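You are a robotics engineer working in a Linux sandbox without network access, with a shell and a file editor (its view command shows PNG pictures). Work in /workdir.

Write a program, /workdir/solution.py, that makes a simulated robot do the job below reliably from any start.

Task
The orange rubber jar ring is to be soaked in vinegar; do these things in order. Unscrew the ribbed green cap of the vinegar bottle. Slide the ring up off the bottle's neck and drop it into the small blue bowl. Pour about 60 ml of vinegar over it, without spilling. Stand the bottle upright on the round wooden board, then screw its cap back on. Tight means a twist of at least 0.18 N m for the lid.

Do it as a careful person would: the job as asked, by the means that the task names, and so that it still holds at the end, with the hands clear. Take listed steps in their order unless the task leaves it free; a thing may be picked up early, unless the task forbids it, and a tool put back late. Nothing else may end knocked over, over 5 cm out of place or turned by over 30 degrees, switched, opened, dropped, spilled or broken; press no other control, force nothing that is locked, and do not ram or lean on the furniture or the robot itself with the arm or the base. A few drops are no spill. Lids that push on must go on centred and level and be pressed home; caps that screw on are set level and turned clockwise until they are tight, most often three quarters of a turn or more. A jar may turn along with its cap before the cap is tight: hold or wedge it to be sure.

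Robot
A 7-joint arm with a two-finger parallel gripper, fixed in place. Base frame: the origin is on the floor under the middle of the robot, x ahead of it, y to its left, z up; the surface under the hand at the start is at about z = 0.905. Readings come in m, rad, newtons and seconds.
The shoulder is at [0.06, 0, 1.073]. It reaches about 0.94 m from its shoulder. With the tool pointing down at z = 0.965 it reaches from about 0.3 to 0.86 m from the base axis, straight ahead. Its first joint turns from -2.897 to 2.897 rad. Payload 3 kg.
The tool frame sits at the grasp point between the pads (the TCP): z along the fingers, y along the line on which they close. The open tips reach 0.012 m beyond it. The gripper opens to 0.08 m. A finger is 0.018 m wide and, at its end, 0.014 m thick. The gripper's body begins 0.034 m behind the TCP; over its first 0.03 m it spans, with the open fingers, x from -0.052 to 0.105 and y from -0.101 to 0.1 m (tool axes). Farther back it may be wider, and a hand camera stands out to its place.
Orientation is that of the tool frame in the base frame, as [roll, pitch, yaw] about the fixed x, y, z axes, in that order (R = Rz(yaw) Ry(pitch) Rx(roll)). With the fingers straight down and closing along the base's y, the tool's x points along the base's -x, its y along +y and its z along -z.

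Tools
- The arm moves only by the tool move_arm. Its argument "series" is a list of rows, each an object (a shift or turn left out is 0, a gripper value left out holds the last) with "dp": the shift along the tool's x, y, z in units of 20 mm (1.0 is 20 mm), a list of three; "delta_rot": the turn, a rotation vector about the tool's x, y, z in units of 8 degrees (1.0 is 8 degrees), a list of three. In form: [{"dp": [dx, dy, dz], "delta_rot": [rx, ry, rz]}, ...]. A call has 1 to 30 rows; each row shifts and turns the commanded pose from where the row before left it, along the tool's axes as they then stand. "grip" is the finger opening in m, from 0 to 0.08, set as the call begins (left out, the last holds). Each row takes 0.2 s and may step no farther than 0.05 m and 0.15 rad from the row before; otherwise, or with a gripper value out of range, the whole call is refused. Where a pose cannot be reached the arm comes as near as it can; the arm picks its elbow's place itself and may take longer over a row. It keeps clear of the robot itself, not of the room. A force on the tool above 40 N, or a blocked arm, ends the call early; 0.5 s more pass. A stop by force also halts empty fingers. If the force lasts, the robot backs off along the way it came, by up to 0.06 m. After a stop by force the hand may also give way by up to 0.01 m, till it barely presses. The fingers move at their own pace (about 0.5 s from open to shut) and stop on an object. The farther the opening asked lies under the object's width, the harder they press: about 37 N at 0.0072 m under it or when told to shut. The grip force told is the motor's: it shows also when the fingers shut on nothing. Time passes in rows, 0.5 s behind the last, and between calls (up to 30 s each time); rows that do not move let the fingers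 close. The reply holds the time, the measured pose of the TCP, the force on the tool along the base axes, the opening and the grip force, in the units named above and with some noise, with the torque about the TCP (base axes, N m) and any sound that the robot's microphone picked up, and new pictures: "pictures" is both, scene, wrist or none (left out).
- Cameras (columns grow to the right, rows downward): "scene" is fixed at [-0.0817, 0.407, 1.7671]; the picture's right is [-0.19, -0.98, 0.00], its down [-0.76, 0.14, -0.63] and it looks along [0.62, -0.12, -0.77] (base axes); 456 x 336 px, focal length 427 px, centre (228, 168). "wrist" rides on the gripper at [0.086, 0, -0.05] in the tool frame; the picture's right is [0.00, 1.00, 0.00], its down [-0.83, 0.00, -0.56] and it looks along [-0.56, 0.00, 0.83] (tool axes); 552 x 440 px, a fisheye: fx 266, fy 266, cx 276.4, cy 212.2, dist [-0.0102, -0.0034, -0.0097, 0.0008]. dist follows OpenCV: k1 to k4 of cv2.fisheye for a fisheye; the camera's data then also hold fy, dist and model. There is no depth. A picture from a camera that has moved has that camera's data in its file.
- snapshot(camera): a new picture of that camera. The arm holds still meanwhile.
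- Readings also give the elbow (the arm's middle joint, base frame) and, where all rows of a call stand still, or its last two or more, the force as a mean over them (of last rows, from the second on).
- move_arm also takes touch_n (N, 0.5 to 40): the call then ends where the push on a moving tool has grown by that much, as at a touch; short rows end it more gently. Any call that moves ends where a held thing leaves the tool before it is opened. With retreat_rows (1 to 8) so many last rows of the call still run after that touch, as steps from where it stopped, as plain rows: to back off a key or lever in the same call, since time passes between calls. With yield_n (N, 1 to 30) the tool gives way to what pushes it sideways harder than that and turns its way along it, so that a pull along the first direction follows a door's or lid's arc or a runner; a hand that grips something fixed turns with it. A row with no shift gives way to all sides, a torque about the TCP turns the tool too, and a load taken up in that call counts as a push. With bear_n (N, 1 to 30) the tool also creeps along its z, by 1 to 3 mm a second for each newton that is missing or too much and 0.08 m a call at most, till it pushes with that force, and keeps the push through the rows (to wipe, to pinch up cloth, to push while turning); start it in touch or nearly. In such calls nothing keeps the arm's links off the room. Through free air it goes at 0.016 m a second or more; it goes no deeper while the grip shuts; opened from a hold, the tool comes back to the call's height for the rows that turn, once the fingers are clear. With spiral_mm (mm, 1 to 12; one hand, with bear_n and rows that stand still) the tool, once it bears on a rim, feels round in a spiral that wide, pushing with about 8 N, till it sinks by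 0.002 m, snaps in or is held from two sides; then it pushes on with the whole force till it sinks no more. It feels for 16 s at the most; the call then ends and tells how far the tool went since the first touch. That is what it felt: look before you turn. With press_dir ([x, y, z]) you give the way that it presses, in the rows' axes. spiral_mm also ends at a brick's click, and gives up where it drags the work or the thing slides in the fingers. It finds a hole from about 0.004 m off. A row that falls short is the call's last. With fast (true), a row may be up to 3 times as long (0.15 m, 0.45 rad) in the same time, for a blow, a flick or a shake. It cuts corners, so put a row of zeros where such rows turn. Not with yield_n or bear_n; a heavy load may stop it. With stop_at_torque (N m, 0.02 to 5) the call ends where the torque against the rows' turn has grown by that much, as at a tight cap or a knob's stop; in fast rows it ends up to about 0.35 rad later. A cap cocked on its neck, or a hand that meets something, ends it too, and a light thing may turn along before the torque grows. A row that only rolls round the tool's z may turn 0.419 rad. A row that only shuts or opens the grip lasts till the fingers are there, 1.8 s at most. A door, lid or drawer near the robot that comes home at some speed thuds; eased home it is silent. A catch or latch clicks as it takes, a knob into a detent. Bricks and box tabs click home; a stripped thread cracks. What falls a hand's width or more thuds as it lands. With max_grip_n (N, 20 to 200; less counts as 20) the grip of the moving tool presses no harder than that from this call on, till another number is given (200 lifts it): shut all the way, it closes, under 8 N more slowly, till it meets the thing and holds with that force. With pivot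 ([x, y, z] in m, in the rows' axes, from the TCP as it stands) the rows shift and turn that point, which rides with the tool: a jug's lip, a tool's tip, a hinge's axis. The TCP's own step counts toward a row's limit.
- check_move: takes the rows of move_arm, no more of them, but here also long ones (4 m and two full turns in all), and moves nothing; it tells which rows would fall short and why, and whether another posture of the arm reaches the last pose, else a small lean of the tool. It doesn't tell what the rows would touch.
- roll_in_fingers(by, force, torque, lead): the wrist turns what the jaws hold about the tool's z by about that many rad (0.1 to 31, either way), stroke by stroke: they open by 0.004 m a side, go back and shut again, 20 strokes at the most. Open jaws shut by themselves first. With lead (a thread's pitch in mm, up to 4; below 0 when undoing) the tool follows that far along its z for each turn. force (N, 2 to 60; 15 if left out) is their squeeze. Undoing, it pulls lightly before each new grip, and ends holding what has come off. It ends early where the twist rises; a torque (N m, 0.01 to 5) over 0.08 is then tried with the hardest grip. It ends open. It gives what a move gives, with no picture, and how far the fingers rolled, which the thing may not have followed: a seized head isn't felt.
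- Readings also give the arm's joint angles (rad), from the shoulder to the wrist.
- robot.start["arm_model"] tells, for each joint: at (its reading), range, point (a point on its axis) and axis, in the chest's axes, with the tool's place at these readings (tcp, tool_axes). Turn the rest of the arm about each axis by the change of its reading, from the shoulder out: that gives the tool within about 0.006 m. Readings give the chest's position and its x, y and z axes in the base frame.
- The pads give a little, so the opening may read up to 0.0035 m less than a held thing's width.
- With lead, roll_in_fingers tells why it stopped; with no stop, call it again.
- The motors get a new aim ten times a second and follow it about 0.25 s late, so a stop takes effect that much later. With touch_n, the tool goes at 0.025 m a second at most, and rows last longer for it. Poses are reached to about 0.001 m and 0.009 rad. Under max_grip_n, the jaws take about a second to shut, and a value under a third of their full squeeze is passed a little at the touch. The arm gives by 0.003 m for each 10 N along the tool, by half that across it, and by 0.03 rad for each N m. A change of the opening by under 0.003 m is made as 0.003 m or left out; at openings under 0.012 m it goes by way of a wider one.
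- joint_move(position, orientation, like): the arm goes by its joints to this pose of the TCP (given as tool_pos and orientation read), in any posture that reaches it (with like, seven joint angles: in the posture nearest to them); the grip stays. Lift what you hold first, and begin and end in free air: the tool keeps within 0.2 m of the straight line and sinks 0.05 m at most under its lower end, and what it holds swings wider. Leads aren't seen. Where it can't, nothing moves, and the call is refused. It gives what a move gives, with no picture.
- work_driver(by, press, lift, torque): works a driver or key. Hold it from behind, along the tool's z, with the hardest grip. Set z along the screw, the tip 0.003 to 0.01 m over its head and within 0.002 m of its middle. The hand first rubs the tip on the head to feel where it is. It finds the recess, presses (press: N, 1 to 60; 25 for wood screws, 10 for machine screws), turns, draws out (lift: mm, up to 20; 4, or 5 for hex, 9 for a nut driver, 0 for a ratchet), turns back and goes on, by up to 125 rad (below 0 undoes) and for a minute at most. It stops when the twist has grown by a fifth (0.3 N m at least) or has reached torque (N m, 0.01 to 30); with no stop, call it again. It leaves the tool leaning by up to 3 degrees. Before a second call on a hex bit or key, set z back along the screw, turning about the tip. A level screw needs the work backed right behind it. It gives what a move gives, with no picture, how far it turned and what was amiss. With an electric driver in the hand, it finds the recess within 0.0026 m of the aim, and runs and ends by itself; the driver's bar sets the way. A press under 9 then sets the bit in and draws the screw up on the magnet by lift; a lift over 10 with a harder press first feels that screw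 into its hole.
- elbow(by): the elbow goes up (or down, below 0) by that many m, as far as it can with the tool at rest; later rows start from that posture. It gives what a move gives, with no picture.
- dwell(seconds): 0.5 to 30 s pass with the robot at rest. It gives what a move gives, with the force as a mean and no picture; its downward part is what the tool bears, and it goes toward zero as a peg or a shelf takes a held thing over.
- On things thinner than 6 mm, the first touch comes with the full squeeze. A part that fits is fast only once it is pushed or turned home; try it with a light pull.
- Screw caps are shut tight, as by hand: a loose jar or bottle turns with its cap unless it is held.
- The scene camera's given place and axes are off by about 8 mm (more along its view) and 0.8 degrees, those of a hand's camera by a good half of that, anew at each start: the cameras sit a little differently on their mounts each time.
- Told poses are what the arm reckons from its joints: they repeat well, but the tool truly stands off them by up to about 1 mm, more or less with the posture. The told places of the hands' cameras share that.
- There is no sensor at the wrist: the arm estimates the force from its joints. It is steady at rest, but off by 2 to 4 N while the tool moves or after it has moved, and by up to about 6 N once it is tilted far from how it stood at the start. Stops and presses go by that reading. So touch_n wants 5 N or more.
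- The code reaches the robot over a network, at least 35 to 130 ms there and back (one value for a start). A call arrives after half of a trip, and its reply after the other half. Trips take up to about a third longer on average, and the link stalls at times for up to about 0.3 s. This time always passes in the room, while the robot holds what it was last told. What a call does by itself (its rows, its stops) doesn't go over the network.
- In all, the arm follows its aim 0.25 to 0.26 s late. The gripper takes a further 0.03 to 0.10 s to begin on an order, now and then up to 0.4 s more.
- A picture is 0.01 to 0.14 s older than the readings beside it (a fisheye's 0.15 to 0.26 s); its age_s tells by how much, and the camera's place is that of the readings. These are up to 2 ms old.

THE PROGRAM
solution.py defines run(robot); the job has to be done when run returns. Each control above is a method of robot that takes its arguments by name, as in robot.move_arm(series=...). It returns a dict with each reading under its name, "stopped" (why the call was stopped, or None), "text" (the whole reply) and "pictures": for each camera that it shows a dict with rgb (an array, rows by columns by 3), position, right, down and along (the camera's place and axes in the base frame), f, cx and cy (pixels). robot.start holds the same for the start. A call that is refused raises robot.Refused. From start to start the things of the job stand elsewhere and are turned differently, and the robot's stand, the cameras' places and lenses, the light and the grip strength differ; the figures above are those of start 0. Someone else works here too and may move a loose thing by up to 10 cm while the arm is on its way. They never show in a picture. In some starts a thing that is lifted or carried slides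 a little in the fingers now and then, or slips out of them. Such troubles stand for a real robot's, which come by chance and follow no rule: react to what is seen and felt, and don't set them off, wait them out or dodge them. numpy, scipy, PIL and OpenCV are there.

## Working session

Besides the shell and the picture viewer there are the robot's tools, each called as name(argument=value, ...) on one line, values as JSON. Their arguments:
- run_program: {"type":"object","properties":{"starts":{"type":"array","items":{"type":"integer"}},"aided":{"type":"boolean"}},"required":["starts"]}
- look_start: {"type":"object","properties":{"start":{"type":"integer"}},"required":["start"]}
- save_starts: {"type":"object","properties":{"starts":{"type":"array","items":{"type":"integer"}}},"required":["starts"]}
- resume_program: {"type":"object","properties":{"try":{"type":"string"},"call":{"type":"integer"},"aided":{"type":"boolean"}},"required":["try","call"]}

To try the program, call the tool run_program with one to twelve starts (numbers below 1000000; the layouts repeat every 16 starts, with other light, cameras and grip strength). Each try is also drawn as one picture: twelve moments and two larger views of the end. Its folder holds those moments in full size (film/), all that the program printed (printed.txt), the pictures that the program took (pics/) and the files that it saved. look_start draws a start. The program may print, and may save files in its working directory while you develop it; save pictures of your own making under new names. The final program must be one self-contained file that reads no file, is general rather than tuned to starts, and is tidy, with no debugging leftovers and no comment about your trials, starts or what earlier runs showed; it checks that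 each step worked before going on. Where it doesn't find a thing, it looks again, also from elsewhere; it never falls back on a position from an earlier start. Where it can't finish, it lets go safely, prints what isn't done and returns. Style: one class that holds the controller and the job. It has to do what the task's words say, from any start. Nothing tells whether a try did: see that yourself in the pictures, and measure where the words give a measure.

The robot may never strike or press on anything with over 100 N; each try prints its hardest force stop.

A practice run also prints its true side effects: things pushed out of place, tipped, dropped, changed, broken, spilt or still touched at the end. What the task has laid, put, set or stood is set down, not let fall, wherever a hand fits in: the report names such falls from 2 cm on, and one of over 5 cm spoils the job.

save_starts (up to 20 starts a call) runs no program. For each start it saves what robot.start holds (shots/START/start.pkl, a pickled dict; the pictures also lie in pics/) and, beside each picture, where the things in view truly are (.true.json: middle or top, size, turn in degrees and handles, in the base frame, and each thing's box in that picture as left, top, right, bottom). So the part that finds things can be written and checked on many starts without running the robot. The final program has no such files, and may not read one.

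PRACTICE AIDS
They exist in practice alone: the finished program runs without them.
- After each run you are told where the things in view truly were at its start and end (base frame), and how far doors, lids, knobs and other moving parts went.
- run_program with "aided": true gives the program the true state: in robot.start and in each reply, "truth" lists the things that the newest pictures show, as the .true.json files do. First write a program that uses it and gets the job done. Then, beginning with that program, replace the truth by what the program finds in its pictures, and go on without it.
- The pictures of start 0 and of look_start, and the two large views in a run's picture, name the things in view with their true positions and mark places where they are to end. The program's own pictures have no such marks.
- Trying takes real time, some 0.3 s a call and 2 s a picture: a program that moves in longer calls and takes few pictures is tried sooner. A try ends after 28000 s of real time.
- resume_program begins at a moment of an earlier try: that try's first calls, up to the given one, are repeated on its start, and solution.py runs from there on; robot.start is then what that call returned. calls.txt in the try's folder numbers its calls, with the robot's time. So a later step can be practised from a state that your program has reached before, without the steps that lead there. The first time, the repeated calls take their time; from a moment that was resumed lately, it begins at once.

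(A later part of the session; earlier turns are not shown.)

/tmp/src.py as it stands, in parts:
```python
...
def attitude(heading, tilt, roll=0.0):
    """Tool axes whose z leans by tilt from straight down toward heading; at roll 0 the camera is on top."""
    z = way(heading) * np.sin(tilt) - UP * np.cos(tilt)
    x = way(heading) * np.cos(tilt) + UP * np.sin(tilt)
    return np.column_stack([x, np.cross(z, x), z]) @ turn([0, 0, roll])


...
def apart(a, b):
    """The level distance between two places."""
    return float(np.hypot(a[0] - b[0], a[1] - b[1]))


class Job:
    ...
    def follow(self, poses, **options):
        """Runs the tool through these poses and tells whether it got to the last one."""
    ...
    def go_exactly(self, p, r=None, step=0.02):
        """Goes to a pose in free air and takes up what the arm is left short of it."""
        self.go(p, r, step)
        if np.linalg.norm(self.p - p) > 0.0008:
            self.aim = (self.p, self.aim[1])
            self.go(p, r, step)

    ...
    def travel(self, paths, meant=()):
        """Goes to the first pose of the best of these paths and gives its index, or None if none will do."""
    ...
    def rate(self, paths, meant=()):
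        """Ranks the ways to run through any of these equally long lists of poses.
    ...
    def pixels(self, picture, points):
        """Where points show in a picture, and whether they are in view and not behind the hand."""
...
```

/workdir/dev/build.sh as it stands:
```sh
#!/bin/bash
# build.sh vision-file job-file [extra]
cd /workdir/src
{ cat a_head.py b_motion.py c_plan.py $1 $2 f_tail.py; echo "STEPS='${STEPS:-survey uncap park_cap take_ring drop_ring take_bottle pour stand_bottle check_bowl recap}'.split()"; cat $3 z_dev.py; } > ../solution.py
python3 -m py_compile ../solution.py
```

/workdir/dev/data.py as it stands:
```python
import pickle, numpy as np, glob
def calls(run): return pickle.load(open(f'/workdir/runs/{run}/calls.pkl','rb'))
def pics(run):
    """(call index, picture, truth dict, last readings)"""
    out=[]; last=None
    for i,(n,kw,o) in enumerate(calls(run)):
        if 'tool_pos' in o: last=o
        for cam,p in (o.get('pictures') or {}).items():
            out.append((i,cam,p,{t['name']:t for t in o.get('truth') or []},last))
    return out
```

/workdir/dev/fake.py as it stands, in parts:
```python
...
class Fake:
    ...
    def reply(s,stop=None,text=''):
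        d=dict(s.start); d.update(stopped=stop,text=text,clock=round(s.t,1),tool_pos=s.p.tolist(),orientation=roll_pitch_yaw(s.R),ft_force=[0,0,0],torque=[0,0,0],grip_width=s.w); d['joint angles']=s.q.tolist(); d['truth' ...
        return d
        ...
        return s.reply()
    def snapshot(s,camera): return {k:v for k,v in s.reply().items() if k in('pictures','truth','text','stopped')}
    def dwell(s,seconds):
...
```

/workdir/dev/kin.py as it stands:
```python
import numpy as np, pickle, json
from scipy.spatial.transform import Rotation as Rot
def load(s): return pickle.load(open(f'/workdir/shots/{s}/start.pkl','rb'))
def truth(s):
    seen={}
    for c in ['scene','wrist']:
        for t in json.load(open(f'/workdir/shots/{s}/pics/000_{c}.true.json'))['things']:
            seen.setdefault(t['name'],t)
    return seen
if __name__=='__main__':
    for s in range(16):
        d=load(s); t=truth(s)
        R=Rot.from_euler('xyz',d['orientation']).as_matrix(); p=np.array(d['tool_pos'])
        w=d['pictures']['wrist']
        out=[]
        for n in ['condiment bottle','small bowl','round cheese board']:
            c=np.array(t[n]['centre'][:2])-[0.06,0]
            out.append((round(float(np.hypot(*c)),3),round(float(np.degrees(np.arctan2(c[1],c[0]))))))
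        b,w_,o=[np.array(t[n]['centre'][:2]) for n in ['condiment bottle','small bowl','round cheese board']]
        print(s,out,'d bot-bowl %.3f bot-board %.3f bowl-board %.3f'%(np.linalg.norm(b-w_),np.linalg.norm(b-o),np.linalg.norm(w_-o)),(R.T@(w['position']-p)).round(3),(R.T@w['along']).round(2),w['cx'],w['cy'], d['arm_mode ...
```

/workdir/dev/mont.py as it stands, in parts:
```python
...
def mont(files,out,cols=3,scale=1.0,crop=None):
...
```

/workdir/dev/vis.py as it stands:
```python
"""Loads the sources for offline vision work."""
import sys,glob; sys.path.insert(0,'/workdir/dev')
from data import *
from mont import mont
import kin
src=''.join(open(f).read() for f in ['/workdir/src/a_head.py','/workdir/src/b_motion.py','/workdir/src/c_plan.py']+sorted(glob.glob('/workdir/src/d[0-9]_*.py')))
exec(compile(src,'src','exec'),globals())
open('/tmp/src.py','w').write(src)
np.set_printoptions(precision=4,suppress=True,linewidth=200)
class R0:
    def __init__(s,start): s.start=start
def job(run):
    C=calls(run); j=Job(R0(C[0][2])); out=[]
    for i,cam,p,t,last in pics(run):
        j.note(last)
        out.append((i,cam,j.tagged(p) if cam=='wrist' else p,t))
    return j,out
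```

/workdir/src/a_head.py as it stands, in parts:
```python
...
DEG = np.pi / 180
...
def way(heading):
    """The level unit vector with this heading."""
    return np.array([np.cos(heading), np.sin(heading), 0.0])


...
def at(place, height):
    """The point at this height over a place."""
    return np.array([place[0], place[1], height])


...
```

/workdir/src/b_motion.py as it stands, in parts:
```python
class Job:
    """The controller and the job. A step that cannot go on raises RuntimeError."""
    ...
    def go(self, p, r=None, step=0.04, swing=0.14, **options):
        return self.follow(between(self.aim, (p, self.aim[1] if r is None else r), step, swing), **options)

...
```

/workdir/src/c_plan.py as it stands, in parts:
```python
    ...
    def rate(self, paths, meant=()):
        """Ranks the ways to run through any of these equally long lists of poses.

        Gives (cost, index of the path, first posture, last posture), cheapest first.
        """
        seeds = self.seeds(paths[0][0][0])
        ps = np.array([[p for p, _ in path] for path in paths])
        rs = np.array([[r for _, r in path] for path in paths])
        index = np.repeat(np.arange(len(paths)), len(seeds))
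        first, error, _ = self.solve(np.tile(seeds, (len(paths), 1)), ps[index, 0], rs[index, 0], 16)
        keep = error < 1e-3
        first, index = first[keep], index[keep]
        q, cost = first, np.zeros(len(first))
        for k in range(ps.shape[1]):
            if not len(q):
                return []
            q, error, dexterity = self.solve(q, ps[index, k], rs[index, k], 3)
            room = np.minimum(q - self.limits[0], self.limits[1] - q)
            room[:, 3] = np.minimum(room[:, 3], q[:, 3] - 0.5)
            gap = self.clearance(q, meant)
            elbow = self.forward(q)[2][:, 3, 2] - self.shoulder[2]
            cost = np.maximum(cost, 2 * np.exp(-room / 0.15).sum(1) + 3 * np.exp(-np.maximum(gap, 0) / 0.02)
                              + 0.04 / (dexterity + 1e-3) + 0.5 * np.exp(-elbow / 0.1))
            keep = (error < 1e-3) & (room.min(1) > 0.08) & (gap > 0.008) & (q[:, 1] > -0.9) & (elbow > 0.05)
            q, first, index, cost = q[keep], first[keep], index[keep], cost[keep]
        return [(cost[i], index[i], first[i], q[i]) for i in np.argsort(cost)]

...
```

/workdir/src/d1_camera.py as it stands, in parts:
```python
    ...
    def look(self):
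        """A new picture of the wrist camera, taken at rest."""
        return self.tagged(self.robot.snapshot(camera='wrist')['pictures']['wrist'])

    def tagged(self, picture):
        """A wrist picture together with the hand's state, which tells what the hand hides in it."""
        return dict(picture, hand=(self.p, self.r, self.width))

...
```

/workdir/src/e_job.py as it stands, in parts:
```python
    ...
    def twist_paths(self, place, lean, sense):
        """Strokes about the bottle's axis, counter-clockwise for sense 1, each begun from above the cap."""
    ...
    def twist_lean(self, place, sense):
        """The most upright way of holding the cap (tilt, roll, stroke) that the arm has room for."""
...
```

View /tmp/a.png

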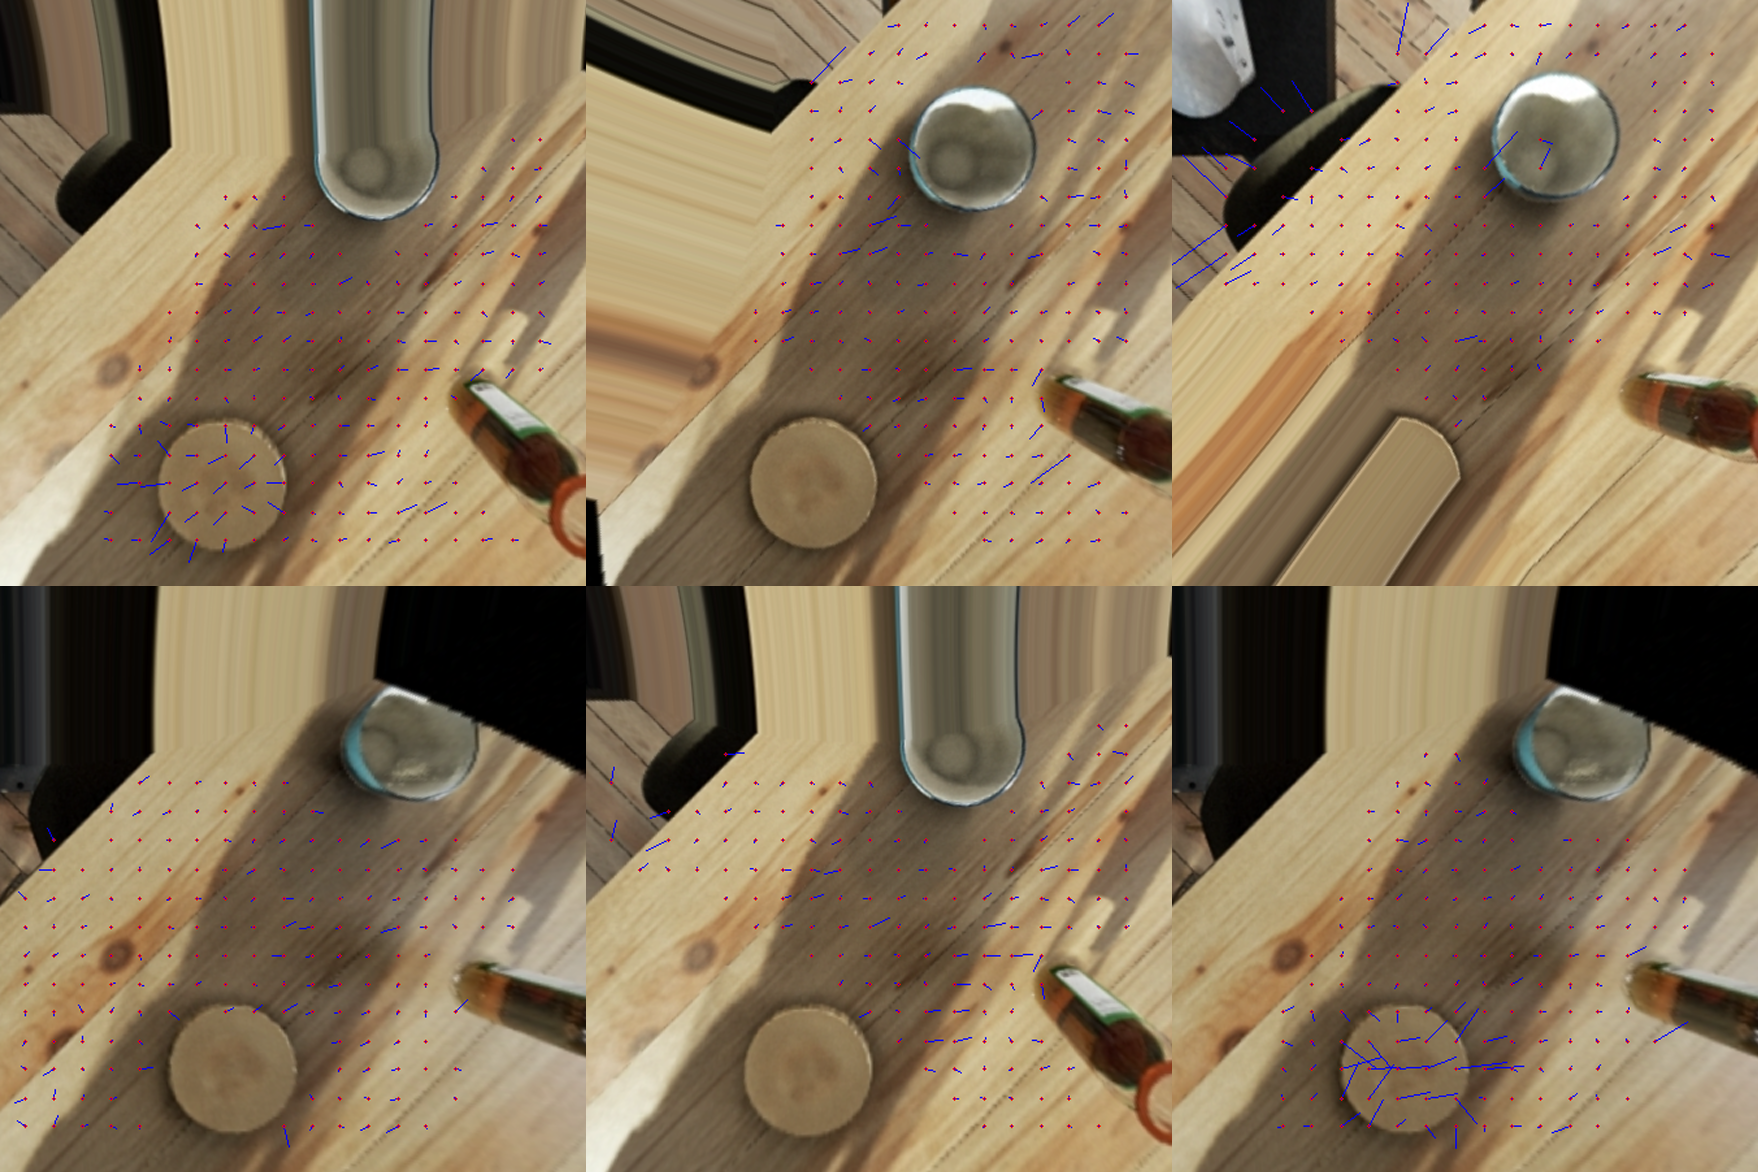

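```bash
cd /workdir && python3 - <<'E'
s=open('src/d1_camera.py').read()
s=s.replace('''        """A new picture of the wrist camera, taken at rest."""
        return self.tagged(self.robot.snapshot(camera='wrist')['pictures']['wrist'])
''','''        """A new picture of the wrist camera, taken once the arm has settled."""
        self.follow([self.aim] * 2, pictures='wrist')
        return self.tagged(self.reply['pictures']['wrist'])
''')
open('src/d1_camera.py','w').write(s)
E
cat > /tmp/x_survey.py <<'E'

def _work(self):
    T = self.robot.truth
    self.bottle = at(T['condiment bottle']['centre'], self.table)
    self.bowl = at(T['small bowl']['centre'], self.table)
    self.board = at(T['round cheese board']['centre'], self.table)
    middle = (self.bottle + self.bowl + self.board) / 3
    bearing = self.bearing(middle)
    hover = at(self.shoulder + way(bearing) * np.clip(apart(middle, self.shoulder) - 0.08, 0.42, 0.5), self.table + 0.36)
    paths = [[(hover, attitude(bearing + (shift + sense * side) * DEG, 30 * DEG, np.pi)) for side in range(-110, 111, 44)]
             + [(hover + 0.06 * way(bearing), attitude(bearing + (shift + sense * side) * DEG, 0, np.pi)) for side in (100, 0, -100)]
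             for shift in (-15, 0, 15) for sense in (1, -1)]
    index = self.travel(paths)
    print('index', index)
    for p, r in paths[index]:
        self.go(p, r)
        self.look()
    self.lean = self.twist_lean(self.bottle, 1)
    paths = self.twist_paths(self.bottle, self.lean, 1)
    path = paths[self.travel(paths, ('bottle',))]
    self.look()
    self.go(*path[1])
    self.look()
    self.go(path[1][0], path[6][1])
    self.look()
    self.go(path[1][0], path[10][1])
    self.look()
    self.go(path[1][0], path[6][1])
    self.go_exactly(path[2][0])
    self.look()
    self.log('end', np.degrees(self.lean))
Job.work = _work
E
cat src/d1_camera.py src/d_truth.py > /tmp/d.py; STEPS=" " dev/build.sh /tmp/d.py e_job.py /tmp/x_survey.py && sed -i "s/^    def snapshot/    def snapshot/" dev/fake.py && OMP_NUM_THREADS=1 python3 dev/fake.py
```

```text
index NoneTraceback (most recent call last):
  File "/workdir/dev/fake.py", line 46, in <module>
    try: j.work(); print(n,'ok',round(f.t),'cpu',round(time.time()-t0,1),np.degrees(j.lean),flush=True)
         ~~~~~~^^
  File "<string>", line 879, in _work
TypeError: list indices must be integers or slices, not NoneType
```

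```bash
cd /workdir/dev && cat > t_plan.py <<'E'
from vis import *
j=Job(R0(kin.load(0)))
b=0.7
for rad,h,tilt in ((0.45,0.36,30),(0.5,0.36,30),(0.42,0.36,30)):
    hover=at(j.shoulder+way(b)*rad,j.table+h)
    for side in range(-132,133,22):
        r=j.rate([[(hover,attitude(b+side*DEG,tilt*DEG,np.pi))]])
        print(rad,side,(round(r[0][0],2),r[0][2].round(2)) if r else None)
E
python3 t_plan.py
```

```text
0.45 -132 None
0.45 -110 (np.float64(0.42), array([-0.75, -0.86,  1.09,  1.81,  0.22,  1.71,  1.44]))
0.45 -88 (np.float64(0.37), array([-0.42, -0.73,  0.95,  1.99,  0.07,  1.46,  1.27]))
0.45 -66 (np.float64(0.32), array([ 0.73, -0.44,  0.14,  2.11, -0.46,  1.35,  1.39]))
0.45 -44 (np.float64(0.3), array([ 0.9 , -0.54, -0.04,  2.23, -0.47,  1.16,  1.06]))
0.45 -22 (np.float64(0.3), array([ 0.77, -0.61, -0.  ,  2.32, -0.27,  0.97,  0.56]))
0.45 0 (np.float64(0.31), array([ 0.7 , -0.64, -0.  ,  2.36, -0.  ,  0.9 ,  0.  ]))
0.45 22 (np.float64(0.3), array([ 0.63, -0.61, -0.  ,  2.32,  0.27,  0.97, -0.56]))
0.45 44 (np.float64(0.29), array([ 0.19, -0.57,  0.27,  2.22,  0.62,  1.24, -1.17]))
0.45 66 (np.float64(0.29), array([ 0.13, -0.46,  0.28,  2.09,  0.65,  1.46, -1.53]))
0.45 88 (np.float64(0.3), array([ 0.04, -0.33,  0.35,  1.94,  0.61,  1.67, -1.86]))
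0.45 110 (np.float64(0.31), array([ 0.45, -0.18,  0.03,  1.79,  0.45,  1.81, -2.09]))
0.45 132 (np.float64(0.34), array([ 0.48, -0.07,  0.05,  1.64,  0.35,  1.98, -2.4 ]))
0.5 -132 (np.float64(0.8), array([-0.04,  1.14,  2.12,  1.29, -1.29,  2.7 , -3.25]))
0.5 -110 (np.float64(0.48), array([-0.92, -0.77,  1.25,  1.64,  0.21,  1.73,  1.5 ]))
0.5 -88 (np.float64(0.4), array([-0.75, -0.83,  1.12,  1.83,  0.26,  1.49,  1.15]))
0.5 -66 (np.float64(0.33), array([ 0.83, -0.29,  0.04,  1.97, -0.51,  1.35,  1.41]))
0.5 -44 (np.float64(0.3), array([ 0.85, -0.39, -0.02,  2.11, -0.46,  1.12,  1.04]))
0.5 -22 (np.float64(0.3), array([ 0.76, -0.46,  0.  ,  2.2 , -0.27,  0.93,  0.56]))
0.5 0 (np.float64(0.3), array([ 0.69, -0.48,  0.01,  2.24,  0.01,  0.86, -0.  ]))
0.5 22 (np.float64(0.3), array([ 0.66, -0.46, -0.02,  2.2 ,  0.26,  0.93, -0.55]))
0.5 44 (np.float64(0.3), array([ 0.5 , -0.39,  0.06,  2.11,  0.48,  1.13, -1.05]))
0.5 66 (np.float64(0.3), array([ 0.46, -0.29,  0.05,  1.97,  0.54,  1.36, -1.43]))
0.5 88 (np.float64(0.32), array([ 0.43, -0.16,  0.06,  1.81,  0.52,  1.6 , -1.76]))
0.5 110 (np.float64(0.35), array([ 0.43, -0.03,  0.08,  1.62,  0.46,  1.81, -2.07]))
0.5 132 (np.float64(0.4), array([ 0.46,  0.1 ,  0.09,  1.44,  0.35,  2.  , -2.37]))
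0.42 -132 None
0.42 -110 (np.float64(0.6), array([-0.27, -0.54,  0.9 ,  1.91, -0.1 ,  1.69,  1.75]))
0.42 -88 (np.float64(0.35), array([-0.4 , -0.85,  0.89,  2.06,  0.14,  1.48,  1.19]))
0.42 -66 (np.float64(0.31), array([ 0.74, -0.53,  0.14,  2.19, -0.45,  1.36,  1.38]))
0.42 -44 (np.float64(0.3), array([ 1.21, -0.66, -0.24,  2.28, -0.63,  1.28,  1.18]))
0.42 -22 (np.float64(0.31), array([ 0.86, -0.71, -0.06,  2.39, -0.33,  1.02,  0.6 ]))
0.42 0 (np.float64(0.32), array([ 0.71, -0.74, -0.  ,  2.42, -0.01,  0.93,  0.  ]))
0.42 22 (np.float64(0.31), array([ 0.46, -0.71,  0.12,  2.38,  0.38,  1.03, -0.65]))
0.42 44 (np.float64(0.29), array([ 0.03, -0.69,  0.34,  2.27,  0.71,  1.34, -1.25]))
0.42 66 (np.float64(0.28), array([ 0.15, -0.54,  0.23,  2.16,  0.64,  1.49, -1.55]))
0.42 88 (np.float64(0.29), array([ 0.12, -0.41,  0.25,  2.02,  0.6 ,  1.68, -1.87]))
0.42 110 (np.float64(0.3), array([ 0.11, -0.29,  0.3 ,  1.88,  0.51,  1.85, -2.17]))
0.42 132 (np.float64(0.31), array([ 0.49, -0.17,  0.02,  1.75,  0.34,  1.97, -2.42]))
```

```bash
cd /workdir && python3 - <<'E'
s=open('/tmp/x_survey.py').read()
a=s.index("    hover = "); b=s.index("    self.lean =")
s=s[:a]+'''    hover = at(self.shoulder + way(bearing) * 0.52, self.table + 0.36)
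    for tilt, side in [(0, 90), (0, 0), (0, -85)] + [(30, s) for s in range(-95, 106, 40)]:
        if self.travel([[(hover, attitude(bearing + side * DEG, tilt * DEG, np.pi))]]) is not None:
            self.look()
        else:
            print('skip', tilt, side)
'''+s[b:]
open('/tmp/x_survey.py','w').write(s)
E
STEPS=" " dev/build.sh /tmp/d.py e_job.py /tmp/x_survey.py && OMP_NUM_THREADS=1 python3 dev/fake.py; OMP_NUM_THREADS=1 python3 dev/fake.py 7 3
```

```text
0 ok 58 cpu 0.7 [ 10. 180. 140.]
1 ok 59 cpu 0.6 [  0.   0. 200.]
2 ok 60 cpu 0.6 [  0.   0. 200.]
3 ok 52 cpu 0.9 [38.  0. 80.]
4 ok 59 cpu 0.6 [  0.   0. 200.]
5 ok 58 cpu 0.6 [  0.   0. 200.]
6 ok 57 cpu 0.6 [ 18. 180. 130.]
7 ok 59 cpu 0.6 [  0.   0. 200.]
8 ok 61 cpu 0.6 [  0.   0. 200.]
9 ok 59 cpu 0.6 [  0.   0. 200.]
10 ok 53 cpu 0.8 [45.  0. 80.]
11 ok 59 cpu 0.6 [  0.   0. 200.]
12 ok 60 cpu 0.6 [  0.   0. 200.]
13 ok 58 cpu 0.6 [  0.   0. 200.]
14 ok 61 cpu 0.6 [  0.   0. 200.]
15 ok 59 cpu 0.6 [  0.   0. 200.]
      jump [ 0.5801 -0.0011  1.265 ] [ 0.05 -0.11 -0.05  1.7  -0.01  1.55 -1.57]
      jump [ 0.5801 -0.0011  1.265 ] [-0.06 -0.11  0.05  1.7   0.01  1.55 -0.  ]
      jump [ 0.5801 -0.0011  1.265 ] [-0.2  -0.11  0.19  1.7   0.02  1.55  1.47]
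      jump [ 0.5801 -0.0011  1.265 ] [-1.57 -0.77  1.23  1.7   0.22  1.57  1.29]
      jump [ 0.5801 -0.0011  1.265 ] [-1.16 -0.66  0.98  2.01  0.2   1.14  0.73]
      jump [ 0.5801 -0.0011  1.265 ] [-0.55 -0.47  0.49  2.17  0.14  0.88  0.15]
      jump [ 0.5801 -0.0011  1.265 ] [ 0.11 -0.39 -0.15  2.14  0.22  0.93 -0.57]
      jump [ 0.5801 -0.0011  1.265 ] [-0.25 -0.23  0.07  1.92  0.54  1.35 -1.41]
      jump [ 0.5801 -0.0011  1.265 ] [-0.29  0.    0.09  1.59  0.48  1.77 -1.98]
      jump [0.622  0.069  1.1975] [ 0.18  0.01 -0.06  1.73  0.    1.4   0.7 ]
[29] 58.7s end [  0.   0. 200.] | p [0.622  0.069  1.1375] F [0, 0, 0] T [0, 0, 0] w 0.08 0.0 con[0.622, 0.069, 1.021] y131 t0 lid[0.622, 0.069, 1.132] y131 t0 rub[0.622, 0.069, 1.077] y131 t0
7 ok 59 cpu 0.6 [  0.   0. 200.]
      jump [0.4219 0.3734 1.265 ] [ 0.86 -0.11 -0.05  1.7  -0.01  1.55 -1.57]
      jump [0.4219 0.3734 1.265 ] [ 0.75 -0.11  0.05  1.7   0.01  1.55 -0.  ]
      jump [0.4219 0.3734 1.265 ] [ 0.6  -0.11  0.19  1.7   0.02  1.55  1.47]
      jump [0.4219 0.3734 1.265 ] [-0.77 -0.77  1.23  1.7   0.22  1.57  1.29]
      jump [0.4219 0.3734 1.265 ] [-0.36 -0.66  0.98  2.01  0.2   1.14  0.73]
      jump [0.4219 0.3734 1.265 ] [ 0.25 -0.47  0.49  2.17  0.14  0.88  0.15]
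      jump [0.4219 0.3734 1.265 ] [ 0.91 -0.39 -0.15  2.14  0.22  0.93 -0.57]
      jump [0.4219 0.3734 1.265 ] [ 0.55 -0.23  0.07  1.92  0.54  1.35 -1.41]
      jump [0.4219 0.3734 1.265 ] [ 0.52  0.01  0.09  1.59  0.48  1.77 -1.98]
      jump [0.5163 0.6236 1.2005] [ 0.6   0.68  0.81  1.06 -1.13  1.43 -1.75]
[29] 52.3s end [38.  0. 80.] | p [0.547  0.622  1.1405] F [0, 0, 0] T [0, 0, 0] w 0.08 0.1 con[0.547, 0.622, 1.021] y172 t0 lid[0.547, 0.622, 1.021] y172 t0 rub[0.547, 0.622, 1.077] y172 t0
3 ok 52 cpu 0.9 [38.  0. 80.]
```

```bash
cd /workdir/dev && python3 - <<'E'
from vis import *
for s,uvs in ((1,[(349,98),(410,5)]),(4,[(200,25)]),(11,[(60,50),(5,5)]),(12,[(78,135),(20,40)]),(14,[(108,70),(75,5)]),(5,[(290,70),(295,5)])):
    p=kin.load(s)['pictures']['scene']
    for u,v in uvs:
        ray=p['along']+p['right']*(u-p['cx'])/p['f']+p['down']*(v-p['cy'])/p['f']
        print(s,p['position'],[ (p['position']+ray*(z-p['position'][2])/ray[2]).round(2) for z in (0.76,1.0,1.2)])
E
```

```text
1 [0.4077 0.4651 1.9521] [array([-0.18,  0.17,  0.76]), array([-0.06,  0.23,  1.  ]), array([0.04, 0.28, 1.2 ])]
1 [0.4077 0.4651 1.9521] [array([-0.55, -0.03,  0.76]), array([-0.36,  0.07,  1.  ]), array([-0.2 ,  0.16,  1.2 ])]
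4 [0.4776 0.3984 1.9554] [array([-0.17,  0.15,  0.76]), array([-0.04,  0.2 ,  1.  ]), array([0.07, 0.24, 1.2 ])]
11 [0.5339 0.0932 1.9422] [array([-0.15,  0.18,  0.76]), array([-0.01,  0.16,  1.  ]), array([0.1 , 0.15, 1.2 ])]
11 [0.5339 0.0932 1.9422] [array([-0.36,  0.17,  0.76]), array([-0.18,  0.16,  1.  ]), array([-0.03,  0.14,  1.2 ])]
12 [0.5006 0.2298 1.9715] [array([-0.16,  0.16,  0.76]), array([-0.03,  0.17,  1.  ]), array([0.08, 0.18, 1.2 ])]
12 [0.5006 0.2298 1.9715] [array([-0.57,  0.19,  0.76]), array([-0.36,  0.2 ,  1.  ]), array([-0.18,  0.2 ,  1.2 ])]
14 [0.5381 0.3204 1.9876] [array([-0.13,  0.14,  0.76]), array([0.  , 0.17, 1.  ]), array([0.11, 0.2 , 1.2 ])]
14 [0.5381 0.3204 1.9876] [array([-0.41,  0.11,  0.76]), array([-0.22,  0.15,  1.  ]), array([-0.07,  0.18,  1.2 ])]
5 [0.5899 0.0703 1.9412] [array([-0.1 ,  0.11,  0.76]), array([0.04, 0.1 , 1.  ]), array([0.16, 0.09, 1.2 ])]
5 [0.5899 0.0703 1.9412] [array([-0.42,  0.02,  0.76]), array([-0.21,  0.03,  1.  ]), array([-0.04,  0.04,  1.2 ])]
```

```bash
cd /workdir && sed -i 's/for s in range(-95, 106, 40)/for s in range(-80, 101, 36)/; s/(0, -85)\]/(0, -90)]/' /tmp/x_survey.py && python3 - <<'E'
s=open('/workdir/src/c_plan.py').read()
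s=s.replace("+ 0.04 / (dexterity + 1e-3) + 0.5 * np.exp(-elbow / 0.1))","+ 0.04 / (dexterity + 1e-3) + 0.5 * np.exp(-elbow / 0.1) + 3 * np.maximum(0, -0.3 - q[:, 1]))")
s=s.replace("(q[:, 1] > -0.9)","(q[:, 1] > -0.75)")
open('/workdir/src/c_plan.py','w').write(s)
E
STEPS=" " dev/build.sh /tmp/d.py e_job.py /tmp/x_survey.py && OMP_NUM_THREADS=1 python3 dev/fake.py 7 3
```

```text
      jump [ 0.5801 -0.0011  1.265 ] [ 0.05 -0.11 -0.05  1.7  -0.01  1.55 -1.57]
      jump [ 0.5801 -0.0011  1.265 ] [-0.06 -0.11  0.05  1.7   0.01  1.55 -0.  ]
      jump [ 0.5801 -0.0011  1.265 ] [-0.23 -0.11  0.21  1.7   0.02  1.55  1.55]
      jump [ 0.5801 -0.0011  1.265 ] [-0.17 -0.16  0.33  1.81 -0.47  1.48  1.6 ]
      jump [ 0.5801 -0.0011  1.265 ] [ 0.17 -0.33 -0.04  2.05 -0.47  1.12  1.04]
      jump [ 0.5801 -0.0011  1.265 ] [ 0.08 -0.41 -0.05  2.18 -0.14  0.86  0.23]
      jump [ 0.5801 -0.0011  1.265 ] [-0.07 -0.38 -0.01  2.13  0.33  0.96 -0.69]
      jump [ 0.5801 -0.0011  1.265 ] [-0.25 -0.24  0.07  1.93  0.54  1.34 -1.4 ]
      jump [ 0.5801 -0.0011  1.265 ] [-0.29 -0.03  0.08  1.63  0.49  1.72 -1.92]
      jump [0.622  0.069  1.1975] [ 0.18  0.01 -0.06  1.73  0.    1.4   0.7 ]
[29] 57.7s end [  0.   0. 200.] | p [0.622  0.069  1.1375] F [0, 0, 0] T [0, 0, 0] w 0.08 0.0 con[0.622, 0.069, 1.021] y131 t0 lid[0.622, 0.069, 1.132] y131 t0 rub[0.622, 0.069, 1.077] y131 t0
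7 ok 58 cpu 0.6 [  0.   0. 200.]
      jump [0.4219 0.3734 1.265 ] [ 0.86 -0.11 -0.05  1.7  -0.01  1.55 -1.57]
      jump [0.4219 0.3734 1.265 ] [ 0.75 -0.11  0.05  1.7   0.01  1.55 -0.  ]
      jump [0.4219 0.3734 1.265 ] [ 0.57 -0.11  0.21  1.7   0.02  1.55  1.55]
      jump [0.4219 0.3734 1.265 ] [ 0.63 -0.16  0.33  1.81 -0.47  1.48  1.6 ]
      jump [0.4219 0.3734 1.265 ] [ 0.98 -0.33 -0.04  2.05 -0.47  1.12  1.04]
      jump [0.4219 0.3734 1.265 ] [ 0.88 -0.41 -0.05  2.18 -0.14  0.86  0.23]
      jump [0.4219 0.3734 1.265 ] [ 0.73 -0.38 -0.01  2.13  0.33  0.97 -0.69]
      jump [0.4219 0.3734 1.265 ] [ 0.55 -0.24  0.07  1.93  0.54  1.34 -1.4 ]
      jump [0.4219 0.3734 1.265 ] [ 0.52 -0.03  0.08  1.63  0.49  1.72 -1.92]
      jump [0.5163 0.6236 1.2005] [ 0.6   0.68  0.81  1.06 -1.13  1.43 -1.75]
[29] 51.4s end [38.  0. 80.] | p [0.547  0.622  1.1405] F [0, 0, 0] T [0, 0, 0] w 0.08 0.1 con[0.547, 0.622, 1.021] y172 t0 lid[0.547, 0.622, 1.021] y172 t0 rub[0.547, 0.622, 1.077] y172 t0
3 ok 51 cpu 0.9 [38.  0. 80.]
```

run_program(starts=[16,18,19,21,22,23,24,25,26,27,29,31], aided=true)

```text
start 16: the program ran to its end; ended at 47 s after 29 calls; force stops 0; side effects: none; picture: runs/015_start16/film.png
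truly, at the start (base frame, m): condiment bottle middle [0.482, 0.576, 1.021], turned -107.0 degrees; rubber jar seal middle [0.482, 0.576, 1.077], turned -107.0 degrees; small bowl middle [0.363, 0.515, 0.938], turned -133.0 degrees; round cheese board middle [0.537, 0.178, 0.912], turned 72.0 degrees; lid middle [0.482, 0.576, 1.132], turned -107.0 degrees
truly, at the end (base frame, m): condiment bottle middle [0.482, 0.576, 1.021], turned -107.0 degrees; rubber jar seal middle [0.482, 0.576, 1.077], turned -107.0 degrees; small bowl middle [0.363, 0.515, 0.938], turned -133.0 degrees; round cheese board middle [0.537, 0.178, 0.912], turned 72.0 degrees; lid middle [0.482, 0.576, 1.132], turned -107.0 degrees; garden magazine middle [0.468, 0.929, 0.912], turned -43.0 degrees; garden magazine middle [0.481, 0.933, 0.907], turned -47.0 degrees
[29] 47.4s end [ 10. 180. 140.] | p [0.4822 0.576  1.139 ] F [-0.1, -0.5, 0.4] T [0.08, 0.21, -0.09] w 0.0799 0.0 con[0.482, 0.576, 1.021] y-107 t0 lid[0.482, 0.576, 1.132] y-107 t0 rub[0.482, 0.576, 1.077] y-107 t0

start 18: the program ran to its end; ended at 51 s after 29 calls; force stops 0; side effects: none; picture: runs/015_start18/film.png
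truly, at the start (base frame, m): condiment bottle middle [0.493, 0.317, 1.021], turned 171.0 degrees; rubber jar seal middle [0.493, 0.317, 1.077], turned 171.0 degrees; small bowl middle [0.357, 0.422, 0.938], turned 109.0 degrees; round cheese board middle [0.721, 0.356, 0.912], turned 54.0 degrees; lid middle [0.493, 0.317, 1.132], turned 171.0 degrees
truly, at the end (base frame, m): condiment bottle middle [0.493, 0.317, 1.021], turned 171.0 degrees; rubber jar seal middle [0.493, 0.317, 1.077], turned 171.0 degrees; small bowl middle [0.357, 0.422, 0.938], turned 109.0 degrees; round cheese board middle [0.721, 0.356, 0.912], turned 54.0 degrees; lid middle [0.493, 0.317, 1.132], turned 171.0 degrees
[29] 51.0s end [  0.   0. 200.] | p [0.493  0.3169 1.1373] F [0.8, -0.3, 0.4] T [0.1, -0.09, -0.15] w 0.08 0.1 con[0.493, 0.317, 1.021] y171 t0 lid[0.493, 0.317, 1.132] y171 t0 rub[0.493, 0.317, 1.077] y171 t0

start 19: the program ran to its end; ended at 44 s after 29 calls; force stops 0; side effects: none; picture: runs/015_start19/film.png
truly, at the start (base frame, m): condiment bottle middle [0.547, 0.622, 1.021], turned 172.0 degrees; rubber jar seal middle [0.547, 0.622, 1.077], turned 172.0 degrees; small bowl middle [0.397, 0.52, 0.938], turned -109.0 degrees; round cheese board middle [0.751, 0.422, 0.912], turned 7.0 degrees; lid middle [0.547, 0.622, 1.132], turned 172.0 degrees
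truly, at the end (base frame, m): condiment bottle middle [0.547, 0.622, 1.021], turned 172.0 degrees; rubber jar seal middle [0.547, 0.622, 1.077], turned 172.0 degrees; small bowl middle [0.397, 0.52, 0.938], turned -109.0 degrees; round cheese board middle [0.751, 0.422, 0.912], turned 7.0 degrees; lid middle [0.547, 0.622, 1.132], turned 172.0 degrees; garden magazine middle [0.468, 1.0, 0.912], turned -43.0 degrees
[29] 44.4s end [38.  0. 80.] | p [0.5475 0.6217 1.1404] F [-2.6, 1.7, 1.2] T [-0.24, 0.01, 0.1] w 0.08 0.0 con[0.547, 0.622, 1.021] y172 t0 lid[0.547, 0.622, 1.132] y172 t0 rub[0.547, 0.622, 1.077] y172 t0

start 21: the program ran to its end; ended at 47 s after 29 calls; force stops 0; side effects: none; picture: runs/015_start21/film.png
truly, at the start (base frame, m): condiment bottle middle [0.75, 0.145, 1.021], turned 95.0 degrees; rubber jar seal middle [0.75, 0.145, 1.077], turned 95.0 degrees; small bowl middle [0.556, 0.128, 0.938], turned 55.0 degrees; round cheese board middle [0.579, -0.181, 0.912], turned -70.0 degrees
truly, at the end (base frame, m): condiment bottle middle [0.75, 0.145, 1.021], turned 95.0 degrees; rubber jar seal middle [0.75, 0.145, 1.077], turned 95.0 degrees; small bowl middle [0.556, 0.128, 0.938], turned 55.0 degrees; round cheese board middle [0.579, -0.181, 0.912], turned -70.0 degrees; lid middle [0.75, 0.145, 1.132], turned 95.0 degrees; garden magazine middle [0.938, 0.376, 0.912], turned -88.0 degrees; garden magazine middle [0.95, 0.37, 0.907], turned -92.0 degrees
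[29] 47.2s end [  0.   0. 200.] | p [0.7499 0.1452 1.1375] F [1.0, -0.4, 2.5] T [-0.21, 0.1, 0.01] w 0.0799 0.1 con[0.75, 0.145, 1.021] y95 t0 lid[0.75, 0.145, 1.132] y95 t0 rub[0.75, 0.145, 1.077] y95 t0

start 22: the program ran to its end; ended at 49 s after 29 calls; force stops 0; side effects: none; picture: runs/015_start22/film.png
truly, at the start (base frame, m): condiment bottle middle [0.491, 0.613, 1.021], turned 8.0 degrees; rubber jar seal middle [0.491, 0.613, 1.077], turned 8.0 degrees; small bowl middle [0.473, 0.408, 0.938], turned 11.0 degrees; round cheese board middle [0.77, 0.36, 0.912], turned -23.0 degrees
truly, at the end (base frame, m): condiment bottle middle [0.491, 0.613, 1.021], turned 8.0 degrees; rubber jar seal middle [0.491, 0.613, 1.077], turned 8.0 degrees; small bowl middle [0.473, 0.408, 0.938], turned 11.0 degrees; round cheese board middle [0.77, 0.36, 0.912], turned -23.0 degrees; lid middle [0.491, 0.613, 1.132], turned 8.0 degrees; garden magazine middle [0.539, 0.929, 0.912], turned -43.0 degrees; garden magazine middle [0.552, 0.933, 0.907], turned -47.0 degrees
[29] 48.5s end [ 18. 180. 130.] | p [0.4909 0.6128 1.1394] F [0.8, 0.5, 0.1] T [0.11, 0.17, 0.36] w 0.08 0.1 con[0.491, 0.613, 1.021] y8 t0 lid[0.491, 0.613, 1.132] y8 t0 rub[0.491, 0.613, 1.077] y8 t0

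start 23: the program ran to its end; ended at 51 s after 29 calls; force stops 0; side effects: none; picture: runs/015_start23/film.png
truly, at the start (base frame, m): condiment bottle middle [0.622, 0.069, 1.021], turned 131.0 degrees; rubber jar seal middle [0.622, 0.069, 1.077], turned 131.0 degrees; small bowl middle [0.699, 0.221, 0.938], turned 53.0 degrees; round cheese board middle [0.733, -0.294, 0.912], turned -7.0 degrees; lid middle [0.622, 0.069, 1.132], turned 131.0 degrees
truly, at the end (base frame, m): condiment bottle middle [0.622, 0.069, 1.021], turned 131.0 degrees; rubber jar seal middle [0.622, 0.069, 1.077], turned 131.0 degrees; small bowl middle [0.699, 0.221, 0.938], turned 53.0 degrees; round cheese board middle [0.733, -0.294, 0.912], turned -7.0 degrees; lid middle [0.622, 0.069, 1.132], turned 131.0 degrees
[29] 50.7s end [  0.   0. 200.] | p [0.622  0.0685 1.1379] F [-1.7, 0.8, 1.2] T [-0.07, -0.15, 0.05] w 0.0799 0.0 con[0.622, 0.069, 1.021] y131 t0 lid[0.622, 0.069, 1.132] y131 t0 rub[0.622, 0.069, 1.077] y131 t0

start 24: the program ran to its end; ended at 49 s after 29 calls; force stops 0; side effects: none; picture: runs/015_start24/film.png
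truly, at the start (base frame, m): condiment bottle middle [0.576, 0.382, 1.021], turned 23.0 degrees; rubber jar seal middle [0.576, 0.382, 1.077], turned 23.0 degrees; small bowl middle [0.439, 0.424, 0.938], turned 131.0 degrees; round cheese board middle [0.576, 0.154, 0.912], turned 131.0 degrees; lid middle [0.576, 0.382, 1.132], turned 23.0 degrees
truly, at the end (base frame, m): condiment bottle middle [0.576, 0.382, 1.021], turned 23.0 degrees; rubber jar seal middle [0.576, 0.382, 1.077], turned 23.0 degrees; small bowl middle [0.439, 0.424, 0.938], turned 131.0 degrees; round cheese board middle [0.576, 0.154, 0.912], turned 131.0 degrees; lid middle [0.576, 0.382, 1.132], turned 23.0 degrees
[29] 49.0s end [  0.   0. 200.] | p [0.5757 0.3819 1.1376] F [-0.7, -0.5, 1.0] T [0.01, -0.12, 0.04] w 0.08 0.1 con[0.576, 0.382, 1.021] y23 t0 lid[0.576, 0.382, 1.132] y23 t0 rub[0.576, 0.382, 1.077] y23 t0

start 25: the program ran to its end; ended at 50 s after 29 calls; force stops 0; side effects: none; picture: runs/015_start25/film.png
truly, at the start (base frame, m): condiment bottle middle [0.355, 0.379, 1.021], turned -164.0 degrees; rubber jar seal middle [0.355, 0.379, 1.077], turned -164.0 degrees; small bowl middle [0.437, 0.578, 0.938], turned 111.0 degrees; round cheese board middle [0.65, 0.391, 0.912], turned 104.0 degrees; lid middle [0.355, 0.379, 1.132], turned -164.0 degrees
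truly, at the end (base frame, m): condiment bottle middle [0.355, 0.379, 1.021], turned -164.0 degrees; rubber jar seal middle [0.355, 0.379, 1.077], turned -164.0 degrees; small bowl middle [0.437, 0.578, 0.938], turned 111.0 degrees; round cheese board middle [0.65, 0.391, 0.912], turned 104.0 degrees; lid middle [0.355, 0.379, 1.132], turned -164.0 degrees
[29] 50.4s end [  0.   0. 200.] | p [0.3553 0.3793 1.1378] F [1.4, 1.0, 2.7] T [0.11, 0.11, -0.02] w 0.0799 0.0 con[0.355, 0.379, 1.021] y-164 t0 lid[0.355, 0.379, 1.132] y-164 t0 rub[0.355, 0.379, 1.077] y-164 t0

start 26: the program ran to its end; ended at 46 s after 29 calls; force stops 0; side effects: none; picture: runs/015_start26/film.png
truly, at the start (base frame, m): condiment bottle middle [0.584, 0.641, 1.021], turned -169.0 degrees; rubber jar seal middle [0.584, 0.641, 1.077], turned -169.0 degrees; small bowl middle [0.303, 0.512, 0.938], turned -8.0 degrees; round cheese board middle [0.679, 0.341, 0.912], turned 56.0 degrees
truly, at the end (base frame, m): condiment bottle middle [0.584, 0.641, 1.021], turned -169.0 degrees; rubber jar seal middle [0.584, 0.641, 1.077], turned -169.0 degrees; small bowl middle [0.303, 0.512, 0.938], turned -8.0 degrees; round cheese board middle [0.679, 0.341, 0.912], turned 56.0 degrees; lid middle [0.584, 0.641, 1.132], turned -169.0 degrees; garden magazine middle [0.468, 1.0, 0.912], turned -43.0 degrees; garden magazine middle [0.481, 1.004, 0.907], turned -47.0 degrees
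[29] 45.6s end [45.  0. 80.] | p [0.5839 0.6414 1.1401] F [-1.8, 0.9, 0.7] T [-0.25, 0.05, 0.08] w 0.08 0.0 con[0.584, 0.641, 1.021] y-169 t0 lid[0.584, 0.641, 1.132] y-169 t0 rub[0.584, 0.641, 1.077] y-169 t0

start 27: the program ran to its end; ended at 49 s after 29 calls; force stops 0; side effects: none; picture: runs/015_start27/film.png
truly, at the start (base frame, m): condiment bottle middle [0.459, 0.248, 1.021], turned 18.0 degrees; rubber jar seal middle [0.459, 0.248, 1.077], turned 18.0 degrees; small bowl middle [0.509, 0.42, 0.938], turned 82.0 degrees; round cheese board middle [0.671, 0.247, 0.912], turned 41.0 degrees; lid middle [0.459, 0.248, 1.132], turned 18.0 degrees
truly, at the end (base frame, m): condiment bottle middle [0.459, 0.248, 1.021], turned 18.0 degrees; rubber jar seal middle [0.459, 0.248, 1.077], turned 18.0 degrees; small bowl middle [0.509, 0.42, 0.938], turned 82.0 degrees; round cheese board middle [0.671, 0.247, 0.912], turned 41.0 degrees; lid middle [0.459, 0.248, 1.132], turned 18.0 degrees
[29] 48.9s end [  0.   0. 200.] | p [0.4587 0.2483 1.1375] F [-0.8, -0.3, 2.5] T [-0.11, 0.06, 0.0] w 0.0799 0.0 con[0.459, 0.248, 1.021] y18 t0 lid[0.459, 0.248, 1.132] y18 t0 rub[0.459, 0.248, 1.077] y18 t0

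start 29: the program ran to its end; ended at 49 s after 29 calls; force stops 0; side effects: none; picture: runs/015_start29/film.png
truly, at the start (base frame, m): condiment bottle middle [0.392, 0.301, 1.021], turned -114.0 degrees; rubber jar seal middle [0.392, 0.301, 1.077], turned -114.0 degrees; small bowl middle [0.487, 0.545, 0.938], turned -168.0 degrees; round cheese board middle [0.704, 0.268, 0.912], turned -116.0 degrees; lid middle [0.392, 0.301, 1.132], turned -114.0 degrees
truly, at the end (base frame, m): condiment bottle middle [0.392, 0.301, 1.021], turned -114.0 degrees; rubber jar seal middle [0.392, 0.301, 1.077], turned -114.0 degrees; small bowl middle [0.487, 0.545, 0.938], turned -168.0 degrees; round cheese board middle [0.704, 0.268, 0.912], turned -116.0 degrees; lid middle [0.392, 0.301, 1.132], turned -114.0 degrees
[29] 48.9s end [  0.   0. 200.] | p [0.3924 0.3008 1.1375] F [-0.4, 0.8, 1.2] T [-0.21, -0.07, 0.12] w 0.08 0.0 con[0.392, 0.301, 1.021] y-114 t0 lid[0.392, 0.301, 1.132] y-114 t0 rub[0.392, 0.301, 1.077] y-114 t0

start 31: the program ran to its end; ended at 47 s after 29 calls; force stops 0; side effects: none; picture: runs/015_start31/film.png
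truly, at the start (base frame, m): condiment bottle middle [0.746, -0.018, 1.021], turned -180.0 degrees; rubber jar seal middle [0.746, -0.018, 1.077], turned -180.0 degrees; small bowl middle [0.75, 0.151, 0.938], turned 40.0 degrees; round cheese board middle [0.458, -0.174, 0.912], turned 38.0 degrees
truly, at the end (base frame, m): condiment bottle middle [0.746, -0.018, 1.021], turned -180.0 degrees; rubber jar seal middle [0.746, -0.018, 1.077], turned -180.0 degrees; small bowl middle [0.75, 0.151, 0.938], turned 40.0 degrees; round cheese board middle [0.458, -0.174, 0.912], turned 38.0 degrees; lid middle [0.746, -0.018, 1.132], turned -180.0 degrees
[29] 46.9s end [  0.   0. 200.] | p [ 0.7462 -0.0178  1.1374] F [-0.6, 0.2, 1.9] T [0.04, -0.07, 0.07] w 0.08 0.1 con[0.746, -0.018, 1.021] y-180 t0 lid[0.746, -0.018, 1.132] y-180 t0 rub[0.746, -0.018, 1.077] y-180 t0
```

```bash
cd /workdir/dev && python3 - <<'E'
from vis import *
ims=[]
for s in (16,18,19,21,22,23,24,25,26,27,29,31):
    j,P=job(f'015_start{s}')
    W=[(p,t) for i,c,p,t in P if c=='wrist']
    for k in (10,11,13,14):
        p,t=W[k]
        c=np.array(W[-1][1]['lid']['centre']); u,v,_=j.pixels(p,c[None]); u,v=int(u[0]),int(v[0])
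        im=np.pad(p['rgb'],((80,80),(80,80),(0,0)))[v+5:v+155,u+5:u+155,::-1].copy(); cv2.putText(im,f'{s}',(2,12),0,0.4,(0,255,255),1); ims.append(im)
mont(ims,'/tmp/a.png',8,1.5)
E
```

```text
(no output)
```

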